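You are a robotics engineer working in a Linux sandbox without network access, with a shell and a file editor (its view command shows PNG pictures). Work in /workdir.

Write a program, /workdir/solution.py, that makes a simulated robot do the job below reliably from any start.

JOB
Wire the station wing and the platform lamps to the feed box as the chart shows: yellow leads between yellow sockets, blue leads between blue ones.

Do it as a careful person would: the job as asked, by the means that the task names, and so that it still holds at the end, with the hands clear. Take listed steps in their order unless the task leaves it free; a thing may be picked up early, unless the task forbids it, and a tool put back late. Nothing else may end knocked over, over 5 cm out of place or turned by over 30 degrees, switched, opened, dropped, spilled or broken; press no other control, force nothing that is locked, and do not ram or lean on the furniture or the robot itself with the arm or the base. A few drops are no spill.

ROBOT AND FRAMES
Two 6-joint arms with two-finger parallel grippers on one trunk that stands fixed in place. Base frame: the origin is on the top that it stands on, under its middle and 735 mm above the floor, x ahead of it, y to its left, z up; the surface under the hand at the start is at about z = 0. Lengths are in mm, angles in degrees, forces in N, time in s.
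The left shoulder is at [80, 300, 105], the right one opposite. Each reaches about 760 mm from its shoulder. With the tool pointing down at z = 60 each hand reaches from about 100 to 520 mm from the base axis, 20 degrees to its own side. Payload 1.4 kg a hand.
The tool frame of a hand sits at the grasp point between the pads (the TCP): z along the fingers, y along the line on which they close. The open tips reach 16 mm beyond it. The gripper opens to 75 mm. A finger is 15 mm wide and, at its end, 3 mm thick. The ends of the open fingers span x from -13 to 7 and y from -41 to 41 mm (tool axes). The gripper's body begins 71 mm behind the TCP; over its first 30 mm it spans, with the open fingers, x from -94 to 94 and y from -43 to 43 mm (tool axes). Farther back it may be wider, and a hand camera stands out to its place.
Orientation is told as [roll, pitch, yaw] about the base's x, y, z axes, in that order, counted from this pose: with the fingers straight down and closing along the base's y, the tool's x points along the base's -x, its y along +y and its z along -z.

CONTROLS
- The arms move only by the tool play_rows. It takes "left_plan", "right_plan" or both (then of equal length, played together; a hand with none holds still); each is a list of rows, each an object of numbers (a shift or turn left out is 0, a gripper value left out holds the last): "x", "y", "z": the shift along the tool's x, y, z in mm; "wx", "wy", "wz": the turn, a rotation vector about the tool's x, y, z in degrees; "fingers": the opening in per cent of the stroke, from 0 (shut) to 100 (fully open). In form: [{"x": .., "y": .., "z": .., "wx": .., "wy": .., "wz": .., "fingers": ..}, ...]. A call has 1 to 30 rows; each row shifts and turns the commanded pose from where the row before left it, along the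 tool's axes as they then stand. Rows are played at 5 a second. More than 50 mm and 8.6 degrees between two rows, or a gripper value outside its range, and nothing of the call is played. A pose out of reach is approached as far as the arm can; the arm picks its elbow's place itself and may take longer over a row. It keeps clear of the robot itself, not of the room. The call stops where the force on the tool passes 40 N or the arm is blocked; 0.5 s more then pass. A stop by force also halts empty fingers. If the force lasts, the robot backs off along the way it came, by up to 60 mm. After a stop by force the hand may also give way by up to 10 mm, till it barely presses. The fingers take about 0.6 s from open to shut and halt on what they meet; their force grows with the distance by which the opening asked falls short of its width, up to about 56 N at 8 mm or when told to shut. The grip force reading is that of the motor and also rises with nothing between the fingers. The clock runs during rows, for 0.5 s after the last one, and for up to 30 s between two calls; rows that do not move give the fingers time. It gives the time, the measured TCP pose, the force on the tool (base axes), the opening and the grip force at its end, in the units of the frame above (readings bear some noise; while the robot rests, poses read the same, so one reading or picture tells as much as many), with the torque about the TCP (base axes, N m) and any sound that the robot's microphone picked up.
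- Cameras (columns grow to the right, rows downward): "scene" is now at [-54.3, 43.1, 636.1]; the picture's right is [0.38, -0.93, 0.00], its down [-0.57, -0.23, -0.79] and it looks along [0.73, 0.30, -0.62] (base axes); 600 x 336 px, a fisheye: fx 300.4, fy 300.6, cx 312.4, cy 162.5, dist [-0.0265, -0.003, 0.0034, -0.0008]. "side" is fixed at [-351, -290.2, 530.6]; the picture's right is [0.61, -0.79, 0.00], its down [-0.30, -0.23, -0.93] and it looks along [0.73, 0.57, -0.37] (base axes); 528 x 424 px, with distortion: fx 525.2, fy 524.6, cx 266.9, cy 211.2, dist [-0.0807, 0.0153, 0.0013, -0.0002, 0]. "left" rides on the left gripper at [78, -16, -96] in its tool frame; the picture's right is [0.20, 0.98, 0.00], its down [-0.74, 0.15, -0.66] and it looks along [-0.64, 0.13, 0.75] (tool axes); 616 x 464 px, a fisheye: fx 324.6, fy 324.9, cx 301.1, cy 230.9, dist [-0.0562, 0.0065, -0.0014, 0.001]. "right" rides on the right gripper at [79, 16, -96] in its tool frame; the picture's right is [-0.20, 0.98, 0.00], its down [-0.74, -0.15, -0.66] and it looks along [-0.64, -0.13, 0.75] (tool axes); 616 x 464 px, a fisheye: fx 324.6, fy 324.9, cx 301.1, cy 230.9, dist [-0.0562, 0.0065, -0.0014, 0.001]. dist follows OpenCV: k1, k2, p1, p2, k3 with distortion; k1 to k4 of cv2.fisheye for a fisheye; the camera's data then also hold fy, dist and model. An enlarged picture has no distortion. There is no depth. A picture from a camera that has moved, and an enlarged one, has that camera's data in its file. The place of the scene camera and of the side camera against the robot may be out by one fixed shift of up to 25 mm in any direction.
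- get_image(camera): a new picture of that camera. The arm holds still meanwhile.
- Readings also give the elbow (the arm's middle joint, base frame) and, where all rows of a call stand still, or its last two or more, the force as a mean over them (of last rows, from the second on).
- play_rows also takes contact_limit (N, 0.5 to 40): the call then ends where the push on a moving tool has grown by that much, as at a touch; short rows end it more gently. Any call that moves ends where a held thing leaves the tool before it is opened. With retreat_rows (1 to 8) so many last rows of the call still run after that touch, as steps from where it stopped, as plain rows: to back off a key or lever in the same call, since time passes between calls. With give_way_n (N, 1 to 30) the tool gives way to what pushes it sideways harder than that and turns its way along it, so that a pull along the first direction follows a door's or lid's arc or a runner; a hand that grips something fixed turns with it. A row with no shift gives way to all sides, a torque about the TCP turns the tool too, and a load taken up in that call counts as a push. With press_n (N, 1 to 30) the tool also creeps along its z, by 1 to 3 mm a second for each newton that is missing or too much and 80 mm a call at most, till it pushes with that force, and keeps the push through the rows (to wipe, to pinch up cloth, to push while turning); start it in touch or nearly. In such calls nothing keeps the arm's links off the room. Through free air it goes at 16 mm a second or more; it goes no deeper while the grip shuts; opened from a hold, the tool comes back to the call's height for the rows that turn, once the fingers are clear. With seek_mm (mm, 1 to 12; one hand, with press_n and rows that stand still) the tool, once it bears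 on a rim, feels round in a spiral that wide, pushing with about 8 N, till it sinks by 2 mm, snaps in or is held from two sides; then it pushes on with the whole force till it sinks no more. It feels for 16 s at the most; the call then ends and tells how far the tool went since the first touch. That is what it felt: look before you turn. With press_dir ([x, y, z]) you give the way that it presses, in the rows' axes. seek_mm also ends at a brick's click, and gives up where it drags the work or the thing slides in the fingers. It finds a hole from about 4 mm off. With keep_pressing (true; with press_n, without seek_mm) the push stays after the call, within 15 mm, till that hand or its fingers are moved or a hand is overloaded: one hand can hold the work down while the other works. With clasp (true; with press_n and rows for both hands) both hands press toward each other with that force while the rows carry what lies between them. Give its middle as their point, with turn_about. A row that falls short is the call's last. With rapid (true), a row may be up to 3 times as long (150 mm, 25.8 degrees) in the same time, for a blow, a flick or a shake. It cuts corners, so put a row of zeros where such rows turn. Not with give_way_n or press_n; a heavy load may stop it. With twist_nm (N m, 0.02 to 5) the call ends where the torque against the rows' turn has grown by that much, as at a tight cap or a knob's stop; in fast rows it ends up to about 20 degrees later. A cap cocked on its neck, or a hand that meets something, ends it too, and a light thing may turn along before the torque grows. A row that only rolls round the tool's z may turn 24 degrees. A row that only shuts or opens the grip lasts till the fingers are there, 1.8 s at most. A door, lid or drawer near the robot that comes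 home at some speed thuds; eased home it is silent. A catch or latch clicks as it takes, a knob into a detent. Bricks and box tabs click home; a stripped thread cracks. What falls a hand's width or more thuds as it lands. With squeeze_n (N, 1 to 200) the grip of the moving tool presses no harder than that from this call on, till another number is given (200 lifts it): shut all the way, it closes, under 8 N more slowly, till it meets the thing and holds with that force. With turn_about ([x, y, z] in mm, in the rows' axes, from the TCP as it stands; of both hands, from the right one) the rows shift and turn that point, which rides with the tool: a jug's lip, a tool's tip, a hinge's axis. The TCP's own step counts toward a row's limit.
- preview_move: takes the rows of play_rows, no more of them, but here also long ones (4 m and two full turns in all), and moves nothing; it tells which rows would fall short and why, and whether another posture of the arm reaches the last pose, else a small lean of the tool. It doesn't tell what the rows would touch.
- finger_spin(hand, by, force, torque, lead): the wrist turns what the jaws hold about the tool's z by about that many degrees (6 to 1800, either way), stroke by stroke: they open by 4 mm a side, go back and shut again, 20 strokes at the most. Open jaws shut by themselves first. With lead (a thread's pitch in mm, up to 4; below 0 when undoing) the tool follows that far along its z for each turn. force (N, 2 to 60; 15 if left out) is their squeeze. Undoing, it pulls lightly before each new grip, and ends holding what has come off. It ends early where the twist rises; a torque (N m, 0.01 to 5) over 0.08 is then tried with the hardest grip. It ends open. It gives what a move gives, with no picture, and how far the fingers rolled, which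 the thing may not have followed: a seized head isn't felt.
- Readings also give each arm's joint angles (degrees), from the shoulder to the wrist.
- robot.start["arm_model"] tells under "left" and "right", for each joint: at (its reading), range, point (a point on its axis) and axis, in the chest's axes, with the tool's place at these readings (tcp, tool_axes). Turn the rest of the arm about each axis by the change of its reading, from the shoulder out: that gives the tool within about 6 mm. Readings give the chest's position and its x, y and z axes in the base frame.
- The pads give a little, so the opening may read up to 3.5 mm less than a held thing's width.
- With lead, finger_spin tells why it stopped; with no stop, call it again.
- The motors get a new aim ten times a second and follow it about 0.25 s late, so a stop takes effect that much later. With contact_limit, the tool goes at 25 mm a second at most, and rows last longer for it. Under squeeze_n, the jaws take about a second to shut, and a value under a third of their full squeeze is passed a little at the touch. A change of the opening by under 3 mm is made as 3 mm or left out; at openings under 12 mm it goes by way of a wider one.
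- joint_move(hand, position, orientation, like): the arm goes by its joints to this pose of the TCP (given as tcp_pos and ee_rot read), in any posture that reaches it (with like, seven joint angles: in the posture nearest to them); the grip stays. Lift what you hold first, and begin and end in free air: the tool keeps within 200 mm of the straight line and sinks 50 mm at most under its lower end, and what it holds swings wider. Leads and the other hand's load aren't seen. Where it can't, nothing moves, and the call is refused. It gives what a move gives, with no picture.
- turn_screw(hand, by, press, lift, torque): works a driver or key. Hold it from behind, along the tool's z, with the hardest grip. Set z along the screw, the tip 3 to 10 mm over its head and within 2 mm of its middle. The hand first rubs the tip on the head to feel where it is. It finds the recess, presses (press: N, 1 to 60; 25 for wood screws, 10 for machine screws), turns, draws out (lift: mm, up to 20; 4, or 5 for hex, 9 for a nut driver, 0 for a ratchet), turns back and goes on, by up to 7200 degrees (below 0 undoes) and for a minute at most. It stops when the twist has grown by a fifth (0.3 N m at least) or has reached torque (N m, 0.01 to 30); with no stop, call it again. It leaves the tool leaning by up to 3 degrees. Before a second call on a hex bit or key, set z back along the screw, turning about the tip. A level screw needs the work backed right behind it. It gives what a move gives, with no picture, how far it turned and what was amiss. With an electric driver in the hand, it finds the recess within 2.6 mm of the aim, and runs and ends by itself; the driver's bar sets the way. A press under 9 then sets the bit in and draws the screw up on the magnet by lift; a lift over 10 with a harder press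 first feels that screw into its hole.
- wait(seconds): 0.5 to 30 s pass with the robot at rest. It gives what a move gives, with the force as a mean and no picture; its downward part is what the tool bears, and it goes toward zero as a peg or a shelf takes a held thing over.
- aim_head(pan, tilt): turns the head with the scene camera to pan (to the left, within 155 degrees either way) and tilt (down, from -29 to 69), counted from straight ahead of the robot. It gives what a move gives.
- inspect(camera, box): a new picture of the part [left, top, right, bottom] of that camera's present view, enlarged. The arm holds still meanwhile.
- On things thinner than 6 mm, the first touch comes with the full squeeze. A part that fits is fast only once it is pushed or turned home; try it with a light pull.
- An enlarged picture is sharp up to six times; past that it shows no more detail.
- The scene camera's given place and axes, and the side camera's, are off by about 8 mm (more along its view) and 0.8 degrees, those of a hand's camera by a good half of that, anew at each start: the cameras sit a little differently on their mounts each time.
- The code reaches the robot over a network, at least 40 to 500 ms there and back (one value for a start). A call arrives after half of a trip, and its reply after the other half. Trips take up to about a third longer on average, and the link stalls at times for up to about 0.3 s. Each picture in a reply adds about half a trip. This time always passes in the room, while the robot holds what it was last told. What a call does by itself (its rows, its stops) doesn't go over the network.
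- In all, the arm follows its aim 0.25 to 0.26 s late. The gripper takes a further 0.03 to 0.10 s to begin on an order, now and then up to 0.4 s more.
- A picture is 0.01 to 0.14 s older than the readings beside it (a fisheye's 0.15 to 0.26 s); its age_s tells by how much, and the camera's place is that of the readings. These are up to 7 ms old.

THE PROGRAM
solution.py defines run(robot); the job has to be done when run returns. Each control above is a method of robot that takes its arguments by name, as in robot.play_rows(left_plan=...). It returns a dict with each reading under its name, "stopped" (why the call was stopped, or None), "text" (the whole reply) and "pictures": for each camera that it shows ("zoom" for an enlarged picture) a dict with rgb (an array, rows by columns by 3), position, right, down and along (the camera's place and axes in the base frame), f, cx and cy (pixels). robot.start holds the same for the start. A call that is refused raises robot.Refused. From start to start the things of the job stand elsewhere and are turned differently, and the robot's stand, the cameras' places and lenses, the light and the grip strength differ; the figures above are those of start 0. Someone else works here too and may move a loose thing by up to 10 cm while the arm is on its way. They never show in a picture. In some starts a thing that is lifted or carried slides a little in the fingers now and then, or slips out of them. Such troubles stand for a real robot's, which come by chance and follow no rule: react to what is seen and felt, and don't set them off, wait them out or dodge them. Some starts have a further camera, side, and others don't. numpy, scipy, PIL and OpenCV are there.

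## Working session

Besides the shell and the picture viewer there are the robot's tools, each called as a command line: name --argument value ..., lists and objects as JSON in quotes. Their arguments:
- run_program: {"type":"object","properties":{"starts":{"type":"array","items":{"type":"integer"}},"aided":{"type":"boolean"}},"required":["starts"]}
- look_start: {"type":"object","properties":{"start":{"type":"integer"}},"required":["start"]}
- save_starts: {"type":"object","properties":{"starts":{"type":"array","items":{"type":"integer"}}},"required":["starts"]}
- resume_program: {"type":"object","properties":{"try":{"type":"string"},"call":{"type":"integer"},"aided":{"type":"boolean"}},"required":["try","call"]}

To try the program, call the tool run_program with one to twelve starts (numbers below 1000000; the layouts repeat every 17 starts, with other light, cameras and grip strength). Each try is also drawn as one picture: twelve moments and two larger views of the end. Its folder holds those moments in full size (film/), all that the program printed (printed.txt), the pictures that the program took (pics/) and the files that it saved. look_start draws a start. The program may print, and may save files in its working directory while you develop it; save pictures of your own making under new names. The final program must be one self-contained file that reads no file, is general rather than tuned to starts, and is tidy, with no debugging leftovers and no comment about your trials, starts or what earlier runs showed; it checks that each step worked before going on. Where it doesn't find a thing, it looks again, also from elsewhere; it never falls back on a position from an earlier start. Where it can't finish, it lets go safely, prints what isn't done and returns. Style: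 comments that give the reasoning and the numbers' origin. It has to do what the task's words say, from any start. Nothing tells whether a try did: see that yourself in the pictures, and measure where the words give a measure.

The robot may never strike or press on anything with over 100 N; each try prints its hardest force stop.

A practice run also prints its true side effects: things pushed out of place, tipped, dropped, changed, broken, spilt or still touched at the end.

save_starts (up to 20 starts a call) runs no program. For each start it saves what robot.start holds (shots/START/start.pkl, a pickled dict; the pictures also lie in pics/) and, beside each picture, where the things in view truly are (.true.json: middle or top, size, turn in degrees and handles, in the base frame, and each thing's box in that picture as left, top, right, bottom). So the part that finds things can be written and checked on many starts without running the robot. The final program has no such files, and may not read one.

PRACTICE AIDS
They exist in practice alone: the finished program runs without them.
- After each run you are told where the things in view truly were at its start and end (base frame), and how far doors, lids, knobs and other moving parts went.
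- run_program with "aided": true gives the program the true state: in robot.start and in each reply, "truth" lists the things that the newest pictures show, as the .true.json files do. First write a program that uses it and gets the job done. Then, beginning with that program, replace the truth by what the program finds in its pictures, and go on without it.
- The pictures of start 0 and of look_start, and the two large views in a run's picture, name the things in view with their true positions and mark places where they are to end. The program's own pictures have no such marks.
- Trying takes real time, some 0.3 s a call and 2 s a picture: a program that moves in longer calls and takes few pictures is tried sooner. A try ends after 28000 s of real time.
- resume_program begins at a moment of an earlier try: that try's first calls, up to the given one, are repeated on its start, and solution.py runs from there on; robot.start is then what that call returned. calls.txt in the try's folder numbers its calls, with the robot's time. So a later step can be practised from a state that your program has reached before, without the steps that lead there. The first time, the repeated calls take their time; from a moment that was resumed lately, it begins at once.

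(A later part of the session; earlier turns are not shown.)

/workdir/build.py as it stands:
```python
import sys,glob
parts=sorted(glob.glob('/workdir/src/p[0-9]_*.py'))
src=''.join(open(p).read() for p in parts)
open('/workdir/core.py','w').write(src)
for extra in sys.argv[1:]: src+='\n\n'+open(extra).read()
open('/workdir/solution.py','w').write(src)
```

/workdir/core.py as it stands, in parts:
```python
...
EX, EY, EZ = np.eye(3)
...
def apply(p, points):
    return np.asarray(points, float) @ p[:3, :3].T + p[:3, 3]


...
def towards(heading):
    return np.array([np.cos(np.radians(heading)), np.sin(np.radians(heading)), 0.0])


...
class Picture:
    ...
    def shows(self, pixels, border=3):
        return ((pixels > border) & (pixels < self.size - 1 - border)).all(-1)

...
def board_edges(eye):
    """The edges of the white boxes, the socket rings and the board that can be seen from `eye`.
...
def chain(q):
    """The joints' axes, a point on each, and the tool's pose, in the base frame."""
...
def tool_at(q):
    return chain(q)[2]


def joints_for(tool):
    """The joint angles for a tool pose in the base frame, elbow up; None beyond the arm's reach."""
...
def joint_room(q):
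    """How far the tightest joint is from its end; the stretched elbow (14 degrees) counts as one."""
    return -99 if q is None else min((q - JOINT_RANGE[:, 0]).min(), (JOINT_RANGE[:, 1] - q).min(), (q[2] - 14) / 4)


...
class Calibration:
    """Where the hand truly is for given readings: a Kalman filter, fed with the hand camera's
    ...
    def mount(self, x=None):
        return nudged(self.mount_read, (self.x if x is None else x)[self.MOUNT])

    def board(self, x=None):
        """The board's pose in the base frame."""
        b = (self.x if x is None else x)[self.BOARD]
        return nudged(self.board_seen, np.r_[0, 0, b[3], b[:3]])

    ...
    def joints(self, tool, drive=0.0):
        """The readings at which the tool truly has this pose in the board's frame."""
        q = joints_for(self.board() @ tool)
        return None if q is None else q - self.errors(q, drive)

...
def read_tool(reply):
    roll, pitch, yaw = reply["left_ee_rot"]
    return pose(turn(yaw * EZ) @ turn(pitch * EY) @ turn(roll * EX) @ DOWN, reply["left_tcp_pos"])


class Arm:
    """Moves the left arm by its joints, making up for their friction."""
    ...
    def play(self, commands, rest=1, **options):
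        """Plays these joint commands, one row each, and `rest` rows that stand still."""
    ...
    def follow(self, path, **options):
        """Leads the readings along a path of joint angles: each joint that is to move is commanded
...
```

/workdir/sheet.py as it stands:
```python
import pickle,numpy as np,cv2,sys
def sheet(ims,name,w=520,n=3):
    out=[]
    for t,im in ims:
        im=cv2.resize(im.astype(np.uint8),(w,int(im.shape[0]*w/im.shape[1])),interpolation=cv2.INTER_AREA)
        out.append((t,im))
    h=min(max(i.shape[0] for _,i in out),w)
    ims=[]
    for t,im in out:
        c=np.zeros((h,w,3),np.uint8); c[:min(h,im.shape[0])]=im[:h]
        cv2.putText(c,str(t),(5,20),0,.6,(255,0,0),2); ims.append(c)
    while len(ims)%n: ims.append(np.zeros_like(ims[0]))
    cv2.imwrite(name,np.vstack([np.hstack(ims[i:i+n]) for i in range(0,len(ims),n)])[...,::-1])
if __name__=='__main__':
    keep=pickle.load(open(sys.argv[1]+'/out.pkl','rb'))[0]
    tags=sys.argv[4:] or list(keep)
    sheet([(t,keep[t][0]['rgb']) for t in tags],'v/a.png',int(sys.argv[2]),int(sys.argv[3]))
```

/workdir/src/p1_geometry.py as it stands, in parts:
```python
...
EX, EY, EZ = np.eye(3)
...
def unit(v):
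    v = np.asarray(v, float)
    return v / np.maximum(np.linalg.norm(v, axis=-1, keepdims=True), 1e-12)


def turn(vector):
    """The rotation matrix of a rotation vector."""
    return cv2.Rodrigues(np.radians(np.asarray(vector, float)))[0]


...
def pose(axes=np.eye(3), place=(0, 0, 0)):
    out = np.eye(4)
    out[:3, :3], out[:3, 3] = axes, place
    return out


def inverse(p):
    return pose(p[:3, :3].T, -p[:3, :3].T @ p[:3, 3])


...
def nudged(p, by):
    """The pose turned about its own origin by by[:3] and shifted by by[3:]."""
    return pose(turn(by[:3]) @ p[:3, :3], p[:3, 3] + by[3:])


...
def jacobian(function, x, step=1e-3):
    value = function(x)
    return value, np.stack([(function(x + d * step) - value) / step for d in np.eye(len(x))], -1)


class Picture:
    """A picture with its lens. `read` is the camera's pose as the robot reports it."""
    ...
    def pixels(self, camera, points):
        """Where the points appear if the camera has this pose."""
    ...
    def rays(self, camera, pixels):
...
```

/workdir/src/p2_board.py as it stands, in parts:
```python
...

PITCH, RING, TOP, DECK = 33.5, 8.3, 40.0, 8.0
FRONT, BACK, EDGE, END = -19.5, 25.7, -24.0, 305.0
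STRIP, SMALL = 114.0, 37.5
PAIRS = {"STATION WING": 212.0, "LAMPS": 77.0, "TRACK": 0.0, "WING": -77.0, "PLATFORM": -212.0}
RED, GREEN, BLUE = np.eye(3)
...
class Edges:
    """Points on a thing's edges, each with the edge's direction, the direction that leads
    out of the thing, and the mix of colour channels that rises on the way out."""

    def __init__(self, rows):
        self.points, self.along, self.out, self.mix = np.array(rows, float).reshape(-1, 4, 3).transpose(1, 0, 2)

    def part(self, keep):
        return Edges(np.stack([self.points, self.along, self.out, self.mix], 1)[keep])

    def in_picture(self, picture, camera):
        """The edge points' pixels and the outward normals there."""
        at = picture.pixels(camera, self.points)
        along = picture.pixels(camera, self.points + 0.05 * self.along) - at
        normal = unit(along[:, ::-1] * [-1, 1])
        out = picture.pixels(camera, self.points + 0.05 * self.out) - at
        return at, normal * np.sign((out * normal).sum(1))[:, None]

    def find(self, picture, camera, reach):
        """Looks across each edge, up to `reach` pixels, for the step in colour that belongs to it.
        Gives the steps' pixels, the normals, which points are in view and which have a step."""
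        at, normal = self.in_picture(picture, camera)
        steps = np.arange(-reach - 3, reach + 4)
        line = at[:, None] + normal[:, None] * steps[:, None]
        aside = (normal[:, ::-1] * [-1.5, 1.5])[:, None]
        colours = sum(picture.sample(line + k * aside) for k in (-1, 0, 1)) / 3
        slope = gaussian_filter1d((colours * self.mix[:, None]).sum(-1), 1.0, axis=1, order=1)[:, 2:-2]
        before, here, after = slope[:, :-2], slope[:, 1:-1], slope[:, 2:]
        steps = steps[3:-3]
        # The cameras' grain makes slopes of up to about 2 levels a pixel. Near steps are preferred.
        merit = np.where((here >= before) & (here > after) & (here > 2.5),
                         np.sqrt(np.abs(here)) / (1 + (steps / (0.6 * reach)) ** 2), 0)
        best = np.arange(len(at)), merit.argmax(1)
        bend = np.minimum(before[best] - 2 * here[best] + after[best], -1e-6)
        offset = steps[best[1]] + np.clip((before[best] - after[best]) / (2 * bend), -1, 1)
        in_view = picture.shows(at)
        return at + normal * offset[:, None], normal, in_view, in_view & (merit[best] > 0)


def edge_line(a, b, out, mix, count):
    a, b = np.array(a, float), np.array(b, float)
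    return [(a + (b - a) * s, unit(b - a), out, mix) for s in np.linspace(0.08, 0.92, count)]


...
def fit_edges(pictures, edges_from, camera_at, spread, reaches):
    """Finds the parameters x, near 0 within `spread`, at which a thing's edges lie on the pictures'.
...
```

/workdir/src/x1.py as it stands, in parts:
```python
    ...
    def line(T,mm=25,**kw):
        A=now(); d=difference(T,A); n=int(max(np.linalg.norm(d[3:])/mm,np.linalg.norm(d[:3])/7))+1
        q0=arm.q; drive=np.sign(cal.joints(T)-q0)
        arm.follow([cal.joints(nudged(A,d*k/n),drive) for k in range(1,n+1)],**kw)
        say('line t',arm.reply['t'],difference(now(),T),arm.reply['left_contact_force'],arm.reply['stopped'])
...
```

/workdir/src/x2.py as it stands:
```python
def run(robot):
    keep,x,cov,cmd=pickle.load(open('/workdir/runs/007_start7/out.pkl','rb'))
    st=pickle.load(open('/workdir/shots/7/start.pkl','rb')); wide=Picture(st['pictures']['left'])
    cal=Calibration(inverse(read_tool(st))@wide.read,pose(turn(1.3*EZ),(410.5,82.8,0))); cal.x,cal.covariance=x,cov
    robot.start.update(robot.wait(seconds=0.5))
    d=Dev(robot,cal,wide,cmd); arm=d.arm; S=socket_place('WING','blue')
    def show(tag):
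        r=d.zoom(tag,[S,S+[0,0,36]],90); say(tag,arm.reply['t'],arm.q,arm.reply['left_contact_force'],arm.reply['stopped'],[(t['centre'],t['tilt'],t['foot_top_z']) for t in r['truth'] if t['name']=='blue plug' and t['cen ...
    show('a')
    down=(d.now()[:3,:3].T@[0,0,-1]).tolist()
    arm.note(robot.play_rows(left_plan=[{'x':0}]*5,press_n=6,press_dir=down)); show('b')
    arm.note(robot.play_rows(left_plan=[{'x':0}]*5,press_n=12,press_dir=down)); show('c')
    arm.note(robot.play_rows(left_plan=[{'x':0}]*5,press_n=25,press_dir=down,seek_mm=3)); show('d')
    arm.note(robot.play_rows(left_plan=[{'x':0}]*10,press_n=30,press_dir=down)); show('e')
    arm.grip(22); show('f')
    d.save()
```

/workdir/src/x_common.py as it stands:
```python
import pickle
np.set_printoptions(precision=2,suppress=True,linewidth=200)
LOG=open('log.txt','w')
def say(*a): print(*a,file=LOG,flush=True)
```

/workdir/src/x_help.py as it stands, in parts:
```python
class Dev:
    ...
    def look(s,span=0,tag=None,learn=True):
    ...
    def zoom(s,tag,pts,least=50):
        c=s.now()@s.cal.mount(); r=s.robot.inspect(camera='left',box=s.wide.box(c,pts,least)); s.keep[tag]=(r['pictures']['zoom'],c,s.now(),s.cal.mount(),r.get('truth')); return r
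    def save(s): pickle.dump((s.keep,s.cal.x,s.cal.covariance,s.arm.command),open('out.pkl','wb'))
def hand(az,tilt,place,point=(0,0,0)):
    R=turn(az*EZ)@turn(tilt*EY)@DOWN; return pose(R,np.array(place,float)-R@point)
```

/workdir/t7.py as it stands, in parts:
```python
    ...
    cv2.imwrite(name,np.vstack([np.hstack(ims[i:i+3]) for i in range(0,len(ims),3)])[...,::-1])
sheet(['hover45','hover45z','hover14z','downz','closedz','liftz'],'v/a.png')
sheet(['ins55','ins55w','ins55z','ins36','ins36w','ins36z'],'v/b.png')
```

View /workdir/v/a.png

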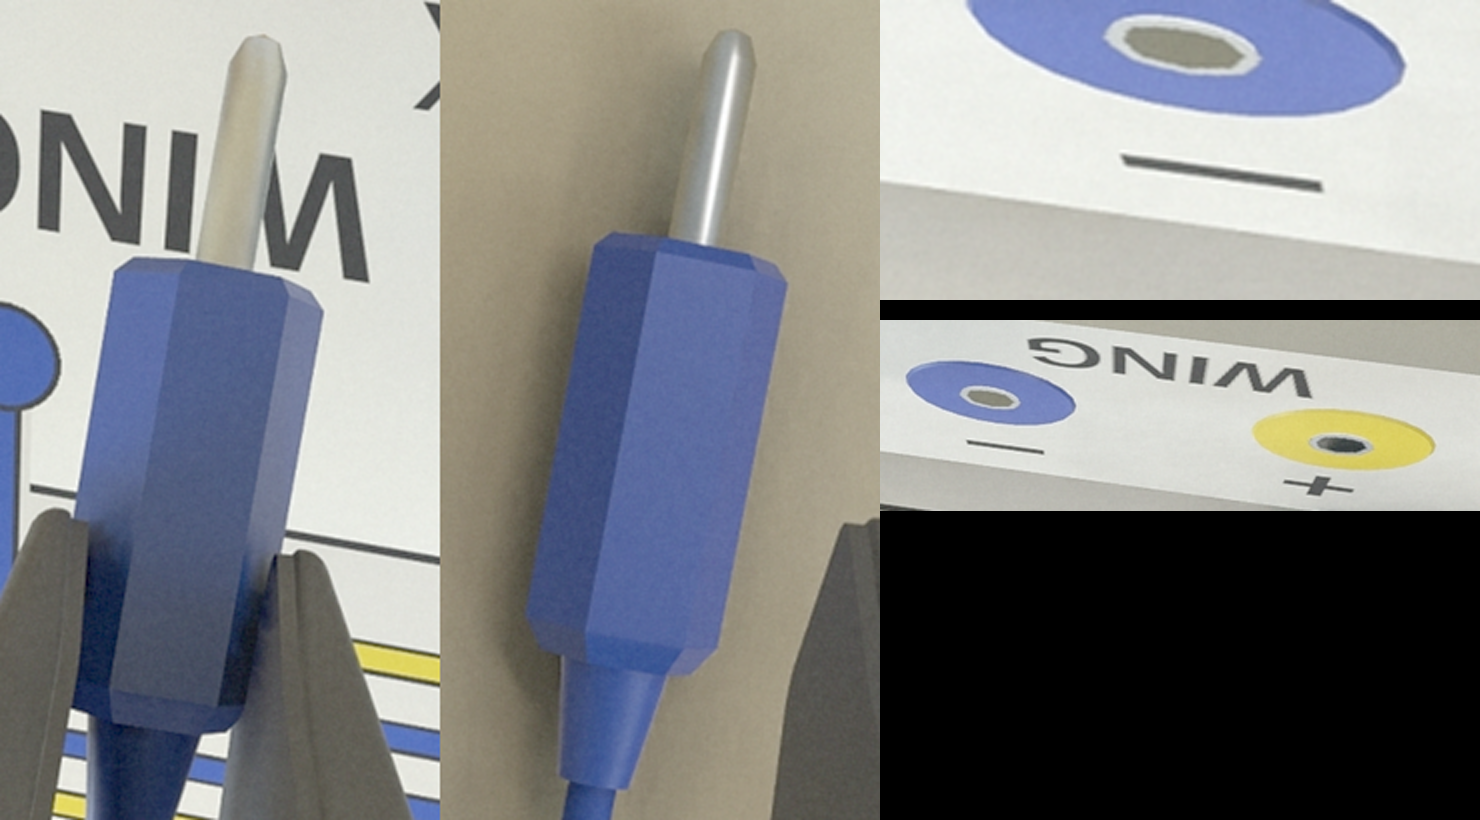

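```bash
cd /workdir && python3 - <<'E'
s=open('src/p2_board.py').read()
s=s.replace("""PITCH, RING, TOP, DECK = 33.5, 8.3, 40.0, 8.0
FRONT, BACK, EDGE, END = -19.5, 25.7, -24.0, 305.0
STRIP, SMALL = 114.0, 37.5
PAIRS = {"STATION WING": 212.0, "LAMPS": 77.0, "TRACK": 0.0, "WING": -77.0, "PLATFORM": -212.0}""",
"""PITCH, RING, TOP, DECK = 34.0, 8.15, 40.8, 8.9
FRONT, BACK, EDGE, END = -20.1, 26.1, -24.1, 309.0
STRIP, SMALL = 116.0, 38.05
PAIRS = {"STATION WING": 214.8, "LAMPS": 77.95, "TRACK": 0.0, "WING": -77.95, "PLATFORM": -214.8}""")
s=s.replace('''    out of the thing, and the mix of colour channels that rises on the way out."""''','''    out of the thing, and the mix of colour channels that rises on the way out.
    A crease has no way out (0, 0, 0): there the mix may rise or fall."""''')
s=s.replace("return at, normal * np.sign((out * normal).sum(1))[:, None]","return at, normal * np.where((out * normal).sum(1) < 0, -1, 1)[:, None]")
s=s.replace("""        before, here, after = slope""","""        slope = np.where(self.out.any(1)[:, None], slope, np.abs(slope))
        before, here, after = slope""")
open('src/p2_board.py','w').write(s)
E
cat > src/p4_plug.py <<'E'


# ---------------------------------------------------------------- the plugs
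# A plug's frame: the origin at the shoulder where the pin leaves the body, x towards the tip.
# Lying on the table it rests on a flat of its six-sided body, with z up.

PIN, AXIS_HEIGHT = 14.0, 5.6
BODY = ((0.0, 5.5), (-1.0, 6.5), (-24.0, 6.5), (-26.0, 5.0))  # x and the radius of the corners there
RELIEF = ((-26.0, 3.4), (-35.0, 2.2))


def tinted(picture, colour):
    """The picture with two channels: how strongly it has the colour, and how bright it is.
    Both are ratios, so that shade does not matter."""
    red, green, blue = np.log(picture.rgb + 8).transpose(2, 0, 1)
    out = copy.copy(picture)
    out.rgb = np.stack([60 * (blue - red if colour == "blue" else green - blue),
                        100 * np.log(picture.rgb.sum(-1) + 24), 0 * red], -1).astype(np.float32)
    return out


def plug_edges(eye):
    """The outline and the creases of a plug's body, and the outline of its relief, as seen from `eye`."""
    corners = np.array([[(x, r * np.cos(a), r * np.sin(a)) for a in np.radians(np.arange(0, 360, 60))]
                        for x, r in BODY])
    following = np.roll(corners, -1, 1)
    sides = unit(np.cross(corners[1:] - corners[:-1], following[:-1] - corners[:-1]))
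    normals = np.concatenate([np.tile(EX, (1, 6, 1)), sides, np.tile(-EX, (1, 6, 1))])
    rows = []

    def add(a, b, first, second, count):
        facing = sum(normal @ unit(eye - a) > 0.03 for normal in (first, second))
        if facing:
            rows.extend(edge_line(a, b, *((first + second, -RED) if facing == 1 else (0 * EX, GREEN)), count))

    for k in range(6):
        add(corners[1, k], corners[2, k], normals[2, k], normals[2, k - 1], 24)
        for ring in range(4):
            add(corners[ring, k], following[ring, k], normals[ring, k], normals[ring + 1, k], 6)
    across = unit(np.cross(EX, eye))
    for out in (across, -across):
        (x0, r0), (x1, r1) = RELIEF
        rows += edge_line(x0 * EX + r0 * out, x1 * EX + r1 * out, out, -RED, 9)[2:]
    return Edges(rows)
E
sed -i '1s/^/import copy\n\n/' src/p1_geometry.py; python3 build.py
cat > t9.py <<'E'
import pickle,core; from core import *
from sheet import sheet
np.set_printoptions(precision=2,suppress=True,linewidth=200)
keep=pickle.load(open('runs/007_start7/out.pkl','rb'))[0]
def draw(p,cam,E):
    im=(255*(p.rgb/255)**.7).astype(np.uint8).copy()
    for u in p.pixels(cam,E.points): cv2.circle(im,tuple(int(v*16) for v in u),20,(255,0,0),-1,cv2.LINE_AA,4)
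    return im
def init(p,c,front,rear,dist,roll=0):
    a,b=[p.rays(np.eye(4),np.array(u,float)) for u in (front,rear)]
    d=26/np.linalg.norm(a-b); x=unit(a-b); z=unit(-(a+b)); 
    return inverse(pose(np.c_[x,np.cross(z,x),z]@turn(roll*EX),a*d))
pts={'ins55z':((313,283),(275,512)),'hover45z':((420,130),(385,340)),'ins36z':((338,118),(310,452)),'hover14z':((525,92),(470,410)),'downz':((490,-5),(437,345))}
def setb(b):
    core.BODY=((0,b[0]),(-b[1],6.5),(-b[2]+b[3],6.5),(-b[2],b[4])); core.RELIEF=((-b[2],b[5]),(-b[2]-9,b[6]))
b=np.array([5.5,1,26,2,5,3.4,2.2]); V=[]
for t,(f,r) in pts.items():
    p=Picture(keep[t][0]); V.append([t,p,tinted(p,'blue'),init(p,None,f,r,0)])
for it in range(5):
    H=np.zeros((7,7)); g=np.zeros(7); ims=[]
    for v in V:
        t,p,tp,c=v; setb(b); P=inverse(c)
        x,info,share,n=fit_edges([tp],plug_edges,lambda x:inverse(nudged(P,x)),(10,10,10,5,5,10),(16,12,8,5,3) if it==0 else (5,3))
        P=nudged(P,x); c=v[3]=inverse(P); eye=c[:3,3]; E=plug_edges(eye); D=[]
        for d in np.eye(7): setb(b+d*1e-3); D.append((plug_edges(eye).points-E.points)/1e-3)
        setb(b); D=np.stack(D,-1); found,normal,seen,good=E.find(tp,c,6 if it<2 else 3)
        r,J=jacobian(lambda x:((p.pixels(inverse(nudged(P,x[:6])),E.points[good]+D[good]@x[6:])-found[good])*normal[good]).sum(1),np.zeros(13))
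        w=1/(1+(r/(2 if it<2 else .7))**2)**2; A=J.T@(J*w[:,None]); y=J.T@(w*r); S=A[6:,:6]@np.linalg.inv(A[:6,:6]); H+=A[6:,6:]-S@A[:6,6:]; g+=y[6:]-S@y[:6]
        ims.append((t,draw(p,c,E)))
        if it==4:
            T=keep[t][3]@P; B=keep[t][1]@P
            print(t,round(share,2),n,'in tool',T[:3,3],T[:3,0],T[:3,2],'in board',B[:3,3],B[:3,0],np.sqrt(np.diag(np.linalg.inv(info))))
    b=b-np.linalg.solve(H+np.eye(7)*.1,g); print(b)
sheet(ims,'v/a.png',520,3)
E
python3 t9.py
```

```text
[ 5.5   0.97 26.49  2.    4.98  3.42  2.22]
[ 5.46  0.97 26.97  1.98  5.02  3.45  2.24]
[ 5.45  0.98 27.15  2.01  4.95  3.49  2.21]
[ 5.49  0.98 27.22  2.02  4.91  3.51  2.19]
ins55z 0.8 145 in tool [14.34 -0.51 27.53] [ 0.83 -0.01  0.55] [ 0.55  0.04 -0.83] in board [  5.16 -95.05  70.39] [ 0.01 -0.   -1.  ] [0.79 0.42 0.16 0.05 0.04 0.33]
hover45z 0.74 135 in tool [-9.21 11.63 61.3 ] [0.83 0.01 0.56] [ 0.56  0.02 -0.83] in board [-172.59  -32.38    3.61] [ 0.56  0.83 -0.02] [0.84 0.44 0.17 0.05 0.06 0.44]
ins36z 0.76 138 in tool [14.41 -0.48 27.15] [ 0.83 -0.    0.55] [ 0.55  0.04 -0.83] in board [  3.09 -93.48  49.07] [ 0.  0. -1.] [0.52 0.3  0.12 0.04 0.03 0.22]
hover14z 0.65 118 in tool [ 7.53 13.45 35.19] [0.84 0.02 0.54] [ 0.54  0.02 -0.84] in board [-171.14  -35.99    4.46] [ 0.58  0.82 -0.01] [0.66 0.3  0.11 0.04 0.04 0.29]
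downz 0.83 132 in tool [13.98  7.99 28.02] [0.83 0.03 0.56] [ 0.56  0.04 -0.83] in board [-170.95  -29.36    4.37] [ 0.59  0.81 -0.01] [0.57 0.26 0.1  0.03 0.03 0.23]
[ 5.53  0.98 27.26  2.03  4.92  3.53  2.18]
```

View /workdir/v/a.png

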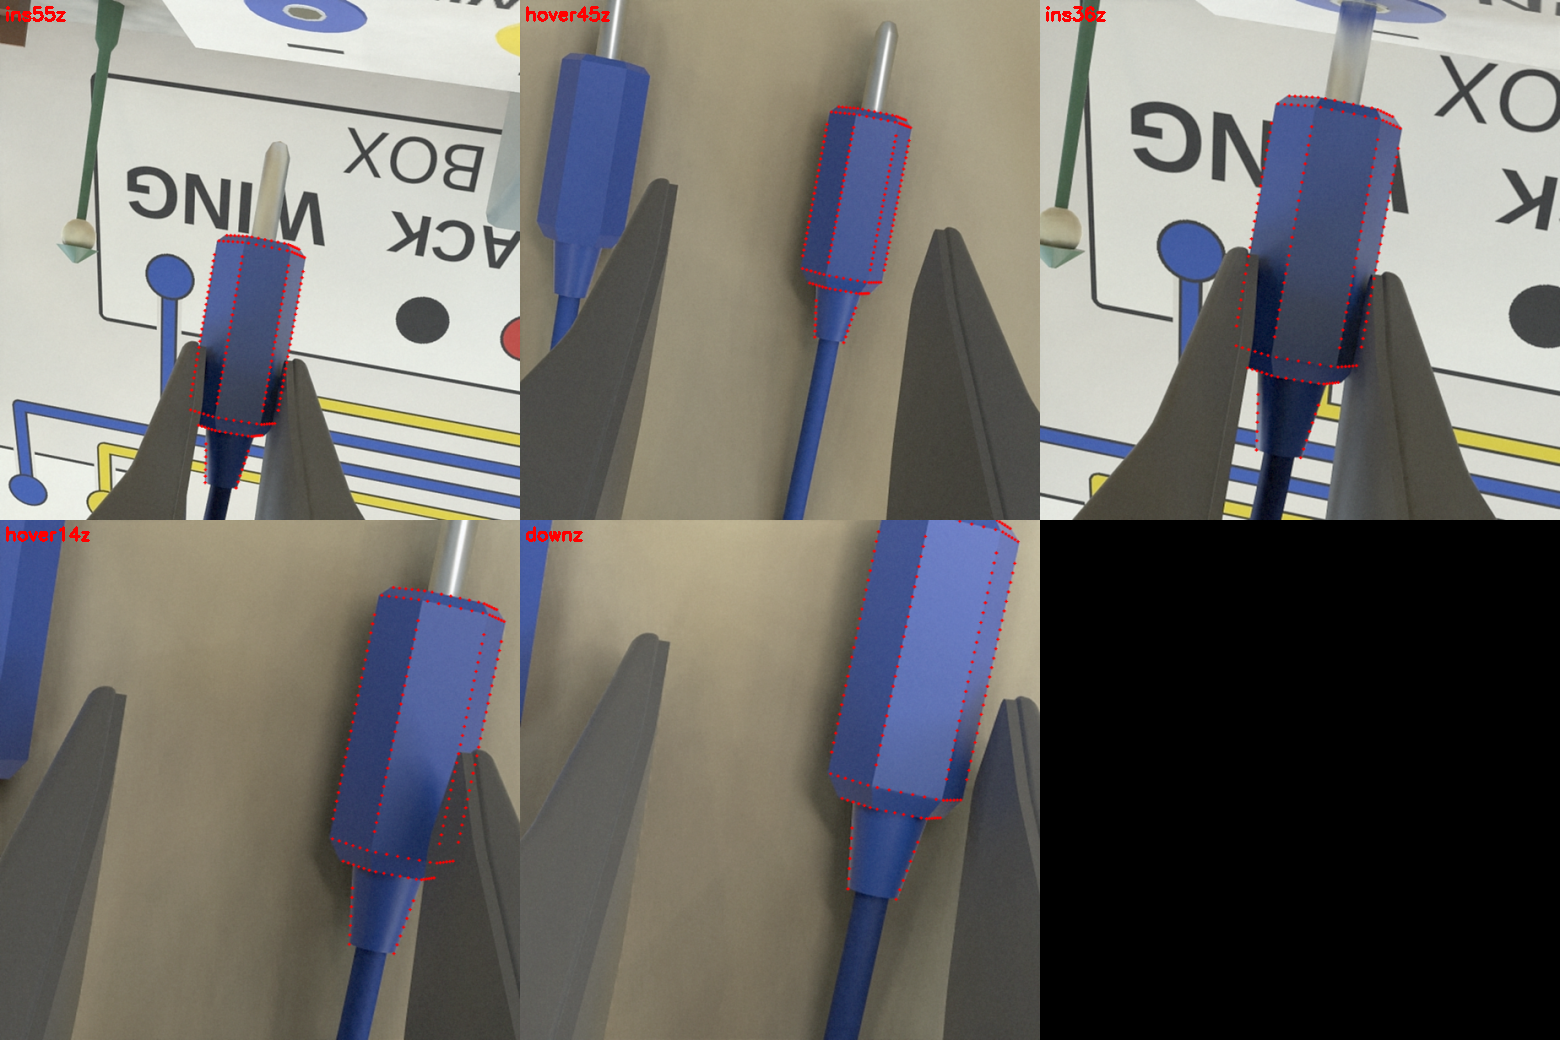

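```bash
cd /workdir && python3 - <<'E'
s=open('src/p4_plug.py').read()
i,j=s.index('def tinted'),s.index('def plug_edges')
s=s[:i]+s[j:]
s=s.replace('RELIEF = ((-26.0, 3.4), (-35.0, 2.2))\n','''RELIEF = ((-27.0, 3.5), (-35.0, 2.2))
# Mixes of red, green and blue that are lower on a plug than on the table, the chart or a finger.
OUTSIDE = {"blue": np.array([1.0, 0.0, -0.6]), "yellow": np.array([0.0, -0.5, 1.0])}
''').replace('(-24.0, 6.5), (-26.0, 5.0)','(-25.0, 6.5), (-27.0, 5.0)')
s=s.replace('def plug_edges(eye):','def plug_edges(eye, colour):').replace('(first + second, -RED) if facing == 1 else (0 * EX, GREEN)','(first + second, OUTSIDE[colour]) if facing == 1 else (0 * EX, (1, 1, 1))').replace('out, -RED, 9','out, OUTSIDE[colour], 9')
open('src/p4_plug.py','w').write(s)
E
sed -i '1,2d' src/p1_geometry.py; python3 build.py
sed -i "s/tinted(p,'blue')/p/; s/^def draw/plug_edges=lambda e:core.plug_edges(e,'blue')\ndef draw/; s/b\[2\]-9/b[2]-8/; s/5.5,1,26,2/5.5,1,27,2/;s/d=26/d=27/" t9.py; python3 t9.py
```

```text
[ 5.48  1.01 27.22  2.03  4.95  3.46  2.26]
[ 5.44  1.01 27.28  2.03  4.94  3.49  2.3 ]
[ 5.44  1.01 27.31  2.04  4.98  3.51  2.32]
[ 5.44  1.02 27.32  2.05  4.99  3.54  2.33]
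ins55z 0.81 147 in tool [14.37 -0.49 27.55] [ 0.83 -0.01  0.56] [ 0.56  0.03 -0.83] in board [  5.17 -95.04  70.36] [ 0.02 -0.01 -1.  ] [0.77 0.4  0.16 0.04 0.04 0.3 ]
hover45z 0.85 155 in tool [-9.33 11.7  61.6 ] [0.83 0.01 0.55] [ 0.55  0.01 -0.83] in board [-172.5   -32.37    3.29] [ 0.56  0.83 -0.01] [0.79 0.42 0.16 0.05 0.05 0.39]
ins36z 0.79 144 in tool [14.36 -0.42 27.33] [ 0.83 -0.    0.55] [ 0.55  0.04 -0.83] in board [  3.27 -93.46  49.02] [ 0.  0. -1.] [0.51 0.3  0.13 0.03 0.03 0.21]
hover14z 0.7 127 in tool [ 7.39 13.53 35.51] [0.84 0.02 0.54] [ 0.54  0.02 -0.84] in board [-171.04  -35.99    4.11] [ 0.58  0.82 -0.01] [0.6  0.29 0.11 0.04 0.04 0.29]
downz 0.52 80 in tool [14.12  7.82 27.87] [0.82 0.03 0.57] [ 0.54 -0.38 -0.75] in board [-171.07  -29.24    4.57] [ 0.59  0.81 -0.02] [0.79 0.59 0.13 0.03 0.04 0.37]
[ 5.44  1.02 27.32  2.05  4.99  3.56  2.34]
```

```bash
cd /workdir && cat > src/x3.py <<'E'
def run(robot):
    arm=Arm(robot); out=[]
    for T in (hand(-15,-57,(400,0,110)),hand(56+180,33,(230,60,70))):
        q=joints_for(T); n=int(np.abs(q-arm.q).max()/6)+1
        arm.follow([arm.q+(q-arm.q)*k/n for k in range(1,n+1)])
        c=arm.q.copy(); L=np.array([.42,1.2,1.1,1.6,1.4,1.1]); rec=[]
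        seq=list(np.r_[np.arange(0,2.5,.1),np.arange(2.5,-1,-.25),np.arange(-1,-2.5,-.1)])+[-2.5,2,2.1,2.2,2.6,2.7,-2,-2.1,-2.2,-2.6,-2.7,3,3.05,3.1,3.15,3.2,3.2,3.2]
        for s in seq:
            arm.play([c+s*L]); r=arm.reply; rec.append((r['t'],arm.command-c,arm.q-c,r['left_contact_force'],r['left_ft_torque'],arm.q))
        out.append(rec)
        arm.play([c+[0,-15,0,0,0,0]])
    pickle.dump(out,open('out.pkl','wb'))
E
python3 build.py src/x_common.py src/x_help.py src/x3.py
```

```text
(no output)
```

run_program --starts '[7]' --aided true

```text
start 7: the program ran to its end; ended at 162 s after 148 calls; force stops 0; side effects: none; picture: runs/009_start7/film.png
truly, at the start (base frame, mm): yellow lead middle [250.0, 306.0, 2.0]; yellow plug middle [179.0, 169.0, 6.0], turned 160.0 degrees; yellow plug middle [216.0, 156.0, 6.0], turned 160.0 degrees; yellow lead middle [338.0, -89.0, 2.0]; yellow plug middle [299.0, 50.0, 6.0], turned -153.0 degrees; yellow plug middle [335.0, 69.0, 6.0], turned -153.0 degrees; blue lead middle [341.0, 318.0, 2.0]; blue plug middle [287.0, 173.0, 6.0], turned 167.0 degrees; blue plug middle [326.0, 164.0, 6.0], turned 167.0 degrees; blue lead middle [128.0, -75.0, 2.0]; blue plug middle [197.0, 63.0, 6.0], turned 146.0 degrees; blue plug middle [230.0, 40.0, 6.0], turned 146.0 degrees; wiring chart middle [635.0, 29.0, 133.0], turned -90.0 degrees; scatter jar middle [703.0, 265.0, 396.0], turned -102.0 degrees; scatter jar middle [703.0, 371.0, 396.0], turned -93.0 degrees; scatter jar middle [703.0, 159.0, 396.0], turned -75.0 degrees
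truly, at the end (base frame, mm): yellow lead middle [250.0, 306.0, 2.0]; yellow plug middle [179.0, 169.0, 6.0], turned 160.0 degrees; yellow plug middle [216.0, 156.0, 6.0], turned 160.0 degrees; yellow lead middle [338.0, -89.0, 2.0]; yellow plug middle [299.0, 50.0, 6.0], turned -153.0 degrees; yellow plug middle [335.0, 69.0, 6.0], turned -153.0 degrees; blue lead middle [341.0, 318.0, 2.0]; blue plug middle [287.0, 173.0, 6.0], turned 167.0 degrees; blue plug middle [326.0, 164.0, 6.0], turned 167.0 degrees; blue lead middle [128.0, -75.0, 2.0]; blue plug middle [197.0, 63.0, 6.0], turned 146.0 degrees; blue plug middle [230.0, 40.0, 6.0], turned 146.0 degrees; wiring chart middle [635.0, 29.0, 133.0], turned -90.0 degrees; scatter jar middle [703.0, -135.0, 396.0], turned -102.0 degrees
```

```bash
cd /workdir && python3 - <<'E'
import pickle,numpy as np,cv2
from core import *
np.set_printoptions(precision=2,suppress=True,linewidth=200)
out=pickle.load(open('runs/009_start7/out.pkl','rb'))
im=np.full((700,1500,3),255,np.uint8)
for i,rec in enumerate(out):
    c=np.array([r[1] for r in rec]); q=np.array([r[2] for r in rec])
    for j in range(6):
        lag=c[:,j]-q[:,j]; s=np.abs(c[:,j]).max()
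        for k in range(len(c)-1):
            f=lambda k,v:(int(10+(j%3)*500+k*6.5),int(90+i*350+(j//3)*170-v/s*80))
            cv2.line(im,f(k,c[k,j]),f(k+1,c[k+1,j]),(200,200,200)); cv2.line(im,f(k,q[k,j]),f(k+1,q[k+1,j]),(255,0,0)); cv2.line(im,f(k,lag[k]),f(k+1,lag[k+1]),(0,0,255))
        cv2.putText(im,f'J{j+1} {lag.min():.2f} {lag.max():.2f}',(10+(j%3)*500,165+i*350+(j//3)*170),0,.5,(0,0,0))
    tau=[]
    for r in rec:
        ax,pt,T=chain(r[5]); F=np.array(r[3]); M=np.array(r[4])
        tau.append([a@(np.cross((T[:3,3]-p)/1000,F)+M) for a,p in zip(ax,pt)])
    tau=np.array(tau)
    print([np.polyfit(np.radians(c[:,j]-q[:,j]),-tau[:,j],1) for j in range(6)])
cv2.imwrite('v/a.png',im)
E
```

```text
[array([32.67, -0.05]), array([24.73, -0.05]), array([29.35,  0.07]), array([ 7.46, -0.07]), array([-5.57,  0.  ]), array([ 1.92, -0.  ])]
[array([21.72, -0.07]), array([12.97, -0.03]), array([11.7 ,  0.12]), array([-4.55,  0.06]), array([-5.78,  0.03]), array([ 1.28, -0.  ])]
```

View /workdir/v/a.png

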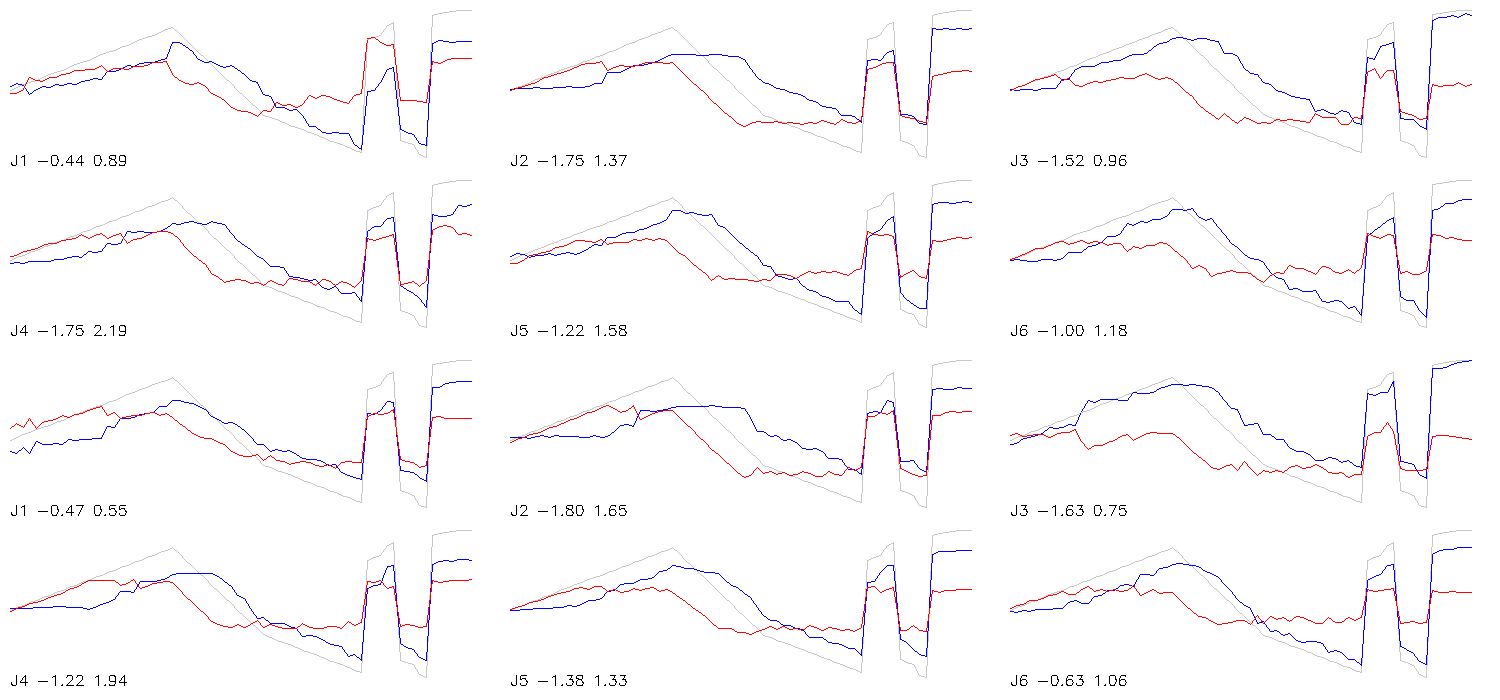

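```bash
cd /workdir
cat > src/x4.py <<'E'
def run(robot):
    wide=Picture(robot.start['pictures']['left'])
    cal=Calibration(inverse(read_tool(robot.start))@wide.read,pose(turn(1.3*EZ),(410.5,82.8,0)))
    d=Dev(robot,cal,wide); arm=d.arm
    def swing(q):
        n=int(max(np.abs(q-arm.q).max()/6,np.linalg.norm(tool_at(q)[:3,3]-tool_at(arm.q)[:3,3])/40))+1
        arm.follow([arm.q+(q-arm.q)*k/n for k in range(1,n+1)],rest=2)
    swing(joints_for(nudged(tool_at(arm.q),np.r_[0,-20,0,-70,0,40])))
    swing(cal.joints(hand(-10,-20,(-100,100,130)))); d.look(9)
    P=apply(inverse(cal.board()),[(335,69,5.6),(299,50,5.6),(326,164,5.6),(287,173,5.6),(216,156,5.6),(179,169,5.6),(230,40,5.6),(197,63,5.6)])
    rng=np.random.default_rng(1); poses=[]
    G=np.array([(0,0,16),(94,43,-71),(94,-43,-71),(-94,43,-71),(-94,-43,-71),(115,0,-110),(0,41,16),(0,-41,16)])
    while len(poses)<16:
        T=hand(rng.uniform(-150,150),rng.uniform(-50,40),(rng.uniform(-220,-60),rng.uniform(-80,150),rng.uniform(60,110)))
        q=cal.joints(T)
        if joint_room(q)<4 or apply(T,G)[:,2].min()<60: continue
        c=T@cal.mount(); u=wide.pixels(c,P); ok=wide.shows(u,50)&(u[:,1]<270); E=board_edges(c[:3,3]); e=wide.pixels(c,E.points)
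        if ok[:4].sum()<2 or (wide.shows(e,30)&(e[:,1]<330)).sum()<330: continue
        poses.append((q,np.where(ok)[0][:4]))
    poses.sort(key=lambda a:a[0][5]); out=[]
    for i,(q,ids) in enumerate(poses):
        m=(arm.q+q)/2; m[1]-=10; swing(m); swing(q); c=d.look(4,f'w{i}'); c=d.look(0,f'w{i}',learn=False)
        for k in ids: d.zoom(f'z{i}_{k}',[P[k]+[25,25,0],P[k]-[25,25,0],P[k]+[25,-25,0],P[k]-[25,-25,0]],50)
        out.append((arm.q,arm.drive))
    d.keep['q']=out; d.keep['P']=P
    d.save()
E
python3 build.py src/x_common.py src/x_help.py src/x4.py
```

```text
(no output)
```

run_program --starts '[7]' --aided true

```text
start 7: the program ran to its end; ended at 82 s after 123 calls; force stops 0; side effects: none; picture: runs/010_start7/film.png
truly, at the start (base frame, mm): yellow lead middle [250.0, 306.0, 2.0]; yellow plug middle [179.0, 169.0, 6.0], turned 160.0 degrees; yellow plug middle [216.0, 156.0, 6.0], turned 160.0 degrees; yellow lead middle [338.0, -89.0, 2.0]; yellow plug middle [299.0, 50.0, 6.0], turned -153.0 degrees; yellow plug middle [335.0, 69.0, 6.0], turned -153.0 degrees; blue lead middle [341.0, 318.0, 2.0]; blue plug middle [287.0, 173.0, 6.0], turned 167.0 degrees; blue plug middle [326.0, 164.0, 6.0], turned 167.0 degrees; blue lead middle [128.0, -75.0, 2.0]; blue plug middle [197.0, 63.0, 6.0], turned 146.0 degrees; blue plug middle [230.0, 40.0, 6.0], turned 146.0 degrees; wiring chart middle [635.0, 29.0, 133.0], turned -90.0 degrees; scatter jar middle [703.0, 265.0, 396.0], turned -102.0 degrees; scatter jar middle [703.0, 371.0, 396.0], turned -93.0 degrees; scatter jar middle [703.0, 159.0, 396.0], turned -75.0 degrees
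truly, at the end (base frame, mm): yellow lead middle [250.0, 306.0, 2.0]; yellow plug middle [179.0, 169.0, 6.0], turned 160.0 degrees; yellow plug middle [216.0, 156.0, 6.0], turned 160.0 degrees; yellow lead middle [338.0, -89.0, 2.0]; yellow plug middle [299.0, 50.0, 6.0], turned -153.0 degrees; yellow plug middle [335.0, 69.0, 6.0], turned -153.0 degrees; blue lead middle [341.0, 318.0, 2.0]; blue plug middle [287.0, 173.0, 6.0], turned 167.0 degrees; blue plug middle [326.0, 164.0, 6.0], turned 167.0 degrees; blue lead middle [128.0, -75.0, 2.0]; blue plug middle [197.0, 63.0, 6.0], turned 146.0 degrees; blue plug middle [230.0, 40.0, 6.0], turned 146.0 degrees; wiring chart middle [635.0, 29.0, 133.0], turned -90.0 degrees; scatter jar middle [703.0, -135.0, 396.0], turned -102.0 degrees
```

```bash
cd /workdir && cut -c1-150 runs/010_start7/log.txt | grep -v "^look w.* None" | head -20; cat > t10.py <<'E'
import pickle,core; from core import *
from sheet import sheet
np.set_printoptions(precision=2,suppress=True,linewidth=200)
keep,cx,cov,cmd=pickle.load(open('runs/010_start7/out.pkl','rb')); print(cx)
P=keep['P']; TR=np.array([(335,69,5.6),(299,50,5.6),(326,164,5.6),(287,173,5.6),(216,156,5.6),(179,169,5.6),(230,40,5.6),(197,63,5.6)])
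H=[117,117,-103,-103,-110,-110,56,56]; col=['yellow']*2+['blue']*2+['yellow']*2+['blue']*2
obs={}; ims=[]
for t,v in keep.items():
    if t[0]!='z': continue
    i,k=map(int,t[1:].split('_')); c=keep[f'w{i}'][1]; p=Picture(v[0])
    m=(p.rgb@OUTSIDE[col[k]])<-10
    m=cv2.morphologyEx(m.astype(np.uint8),cv2.MORPH_OPEN,np.ones((int(p.focal[0]/np.linalg.norm(c[:3,3]-P[k])*7.5),)*2,np.uint8))
    n,lab,st,cen=cv2.connectedComponentsWithStats(m)
    if n<2: continue
    want=p.pixels(c,P[k]); j=1+np.argmin(np.linalg.norm(cen[1:]-want,axis=1)); r=p.rays(c,cen[j]); C=c[:3,3]+r*(5.6-c[2,3])/r[2]
    if np.linalg.norm(C-P[k])>15: continue
    T=pose(turn(H[k]*EZ),C+towards(H[k])*14)
    x,info,share,cnt=fit_edges([p],lambda e:plug_edges(e,col[k]),lambda x:inverse(nudged(T,x))@c,(1,1,5,5,5,5),(16,12,8,5,3,3))
    T=nudged(T,x)
    if share>.55: obs.setdefault(k,[]).append((c,T,share,i))
pickle.dump(obs,open('obs.pkl','wb'))
A=[];B=[]
for k,o in sorted(obs.items()):
    if len(o)<3: continue
    mid=lambda T:apply(T,(-10.5,0,0))
    R=[(c[:3,3],mid(T)-c[:3,3]) for c,T,s,i in o]
    M=sum(np.eye(3)-np.outer(unit(d),unit(d)) for e,d in R); X=np.linalg.solve(M,sum((np.eye(3)-np.outer(unit(d),unit(d)))@e for e,d in R))
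    print(k,len(o),X,'miss',np.array([np.linalg.norm(np.cross(X-e,unit(d))) for e,d in R]),'\n   scale',np.array([np.linalg.norm(X-e)/np.linalg.norm(d)*100-100 for e,d in R]),'\n   z',np.array([mid(T)[2] for c,T,s,i in o]))
    A.append(X);B.append(TR[k])
A=np.array(A);B=np.array(B); a=(A[:,0]+1j*A[:,1]); b=B[:,0]+1j*B[:,1]; f=np.polyfit(a,b,1); print(abs(f[0])*100,np.degrees(np.angle(f[0])),f[1],np.polyval(f,a)-b)
E
python3 t10.py
```

```text
look None [-1.89 -3.09  0.44 -7.92 -1.99 -5.76] 0.96 531 1.693976532156028
look w0 [-0.13  0.34 -0.    1.42 -4.69 -0.38] 0.87 383 0.7647009824778841
look w1 [-0.54 -0.95  0.25 -1.19 -1.53 -1.72] 0.83 341 2.232810872739014
look w3 [-0.03  0.21 -0.11  0.31 -1.23  1.91] 0.89 395 1.4665949766974484
look w4 [-0.04 -0.01  0.06  0.48  0.04  0.83] 0.87 387 0.6991904381657994
look w5 [ 0.28  0.02  0.09 -0.64  0.45 -0.03] 0.93 490 1.3630610052435874
look w6 [-0.11 -0.54  0.23 -0.62 -0.44 -1.75] 0.73 408 2.1024939575585653
look w7 [ 0.54  0.16 -0.08 -0.1   1.73  0.51] 0.89 415 2.5277296430783807
look w8 [ 0.02  0.18 -0.16 -1.14  1.42 -0.59] 0.96 523 2.0585337118342824
look w9 [-0.14  0.05 -0.27 -0.87  1.43  0.12] 0.93 416 1.7526240791728622
look w10 [ 0.16  0.1  -0.01  0.81  1.87  0.28] 0.9 502 2.03535153533811
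look w11 [ 0.13 -0.49  0.06 -2.13 -0.31 -2.03] 0.83 459 1.8494833194398024
look w12 [ 0.04 -0.44 -0.01 -1.46 -0.72 -0.32] 0.78 335 1.9231865253334144
look w13 [-0.21 -0.42  0.09 -1.01 -0.19 -0.14] 0.95 380 1.9820079227131207
look w14 [ 0.04 -0.38  0.22 -0.54 -0.8  -1.53] 0.95 422 1.8169452363338505
look w15 [ 0.29 -0.12 -0.04 -0.64  2.17  0.38] 0.96 369 2.669899848620483
[-0.43 -0.46  0.49 -3.75 -0.74 -1.19  0.    0.04 -0.03  0.41 -0.23  0.    0.23  0.05  0.06  0.16  0.29  0.2  -0.06  0.09 -0.02  1.79  3.    3.11 15.35 -1.93 -1.97 -1.36]
2 9 [-84.87  83.66   6.42] miss [0.51 0.09 0.32 0.2  0.47 0.02 0.3  0.3  0.5 ] 
   scale [-0.4  -1.29 -1.12 -1.25 -0.98 -1.22 -0.58 -1.01 -1.2 ] 
   z [5.76 4.53 4.42 4.62 4.56 4.18 5.41 4.54 4.5 ]
3 8 [-123.73   92.45    6.57] miss [0.49 0.28 0.34 0.66 0.03 0.31 0.32 0.52] 
   scale [-0.52 -1.35 -1.32 -1.14 -1.54 -1.15 -1.09 -1.41] 
   z [5.71 4.56 4.13 4.3  3.73 4.64 4.58 4.46]
100.45042161132247 -0.2603231261559697 (410.8681525439136+79.57457691948314j) [0.+0.j 0.+0.j]
```

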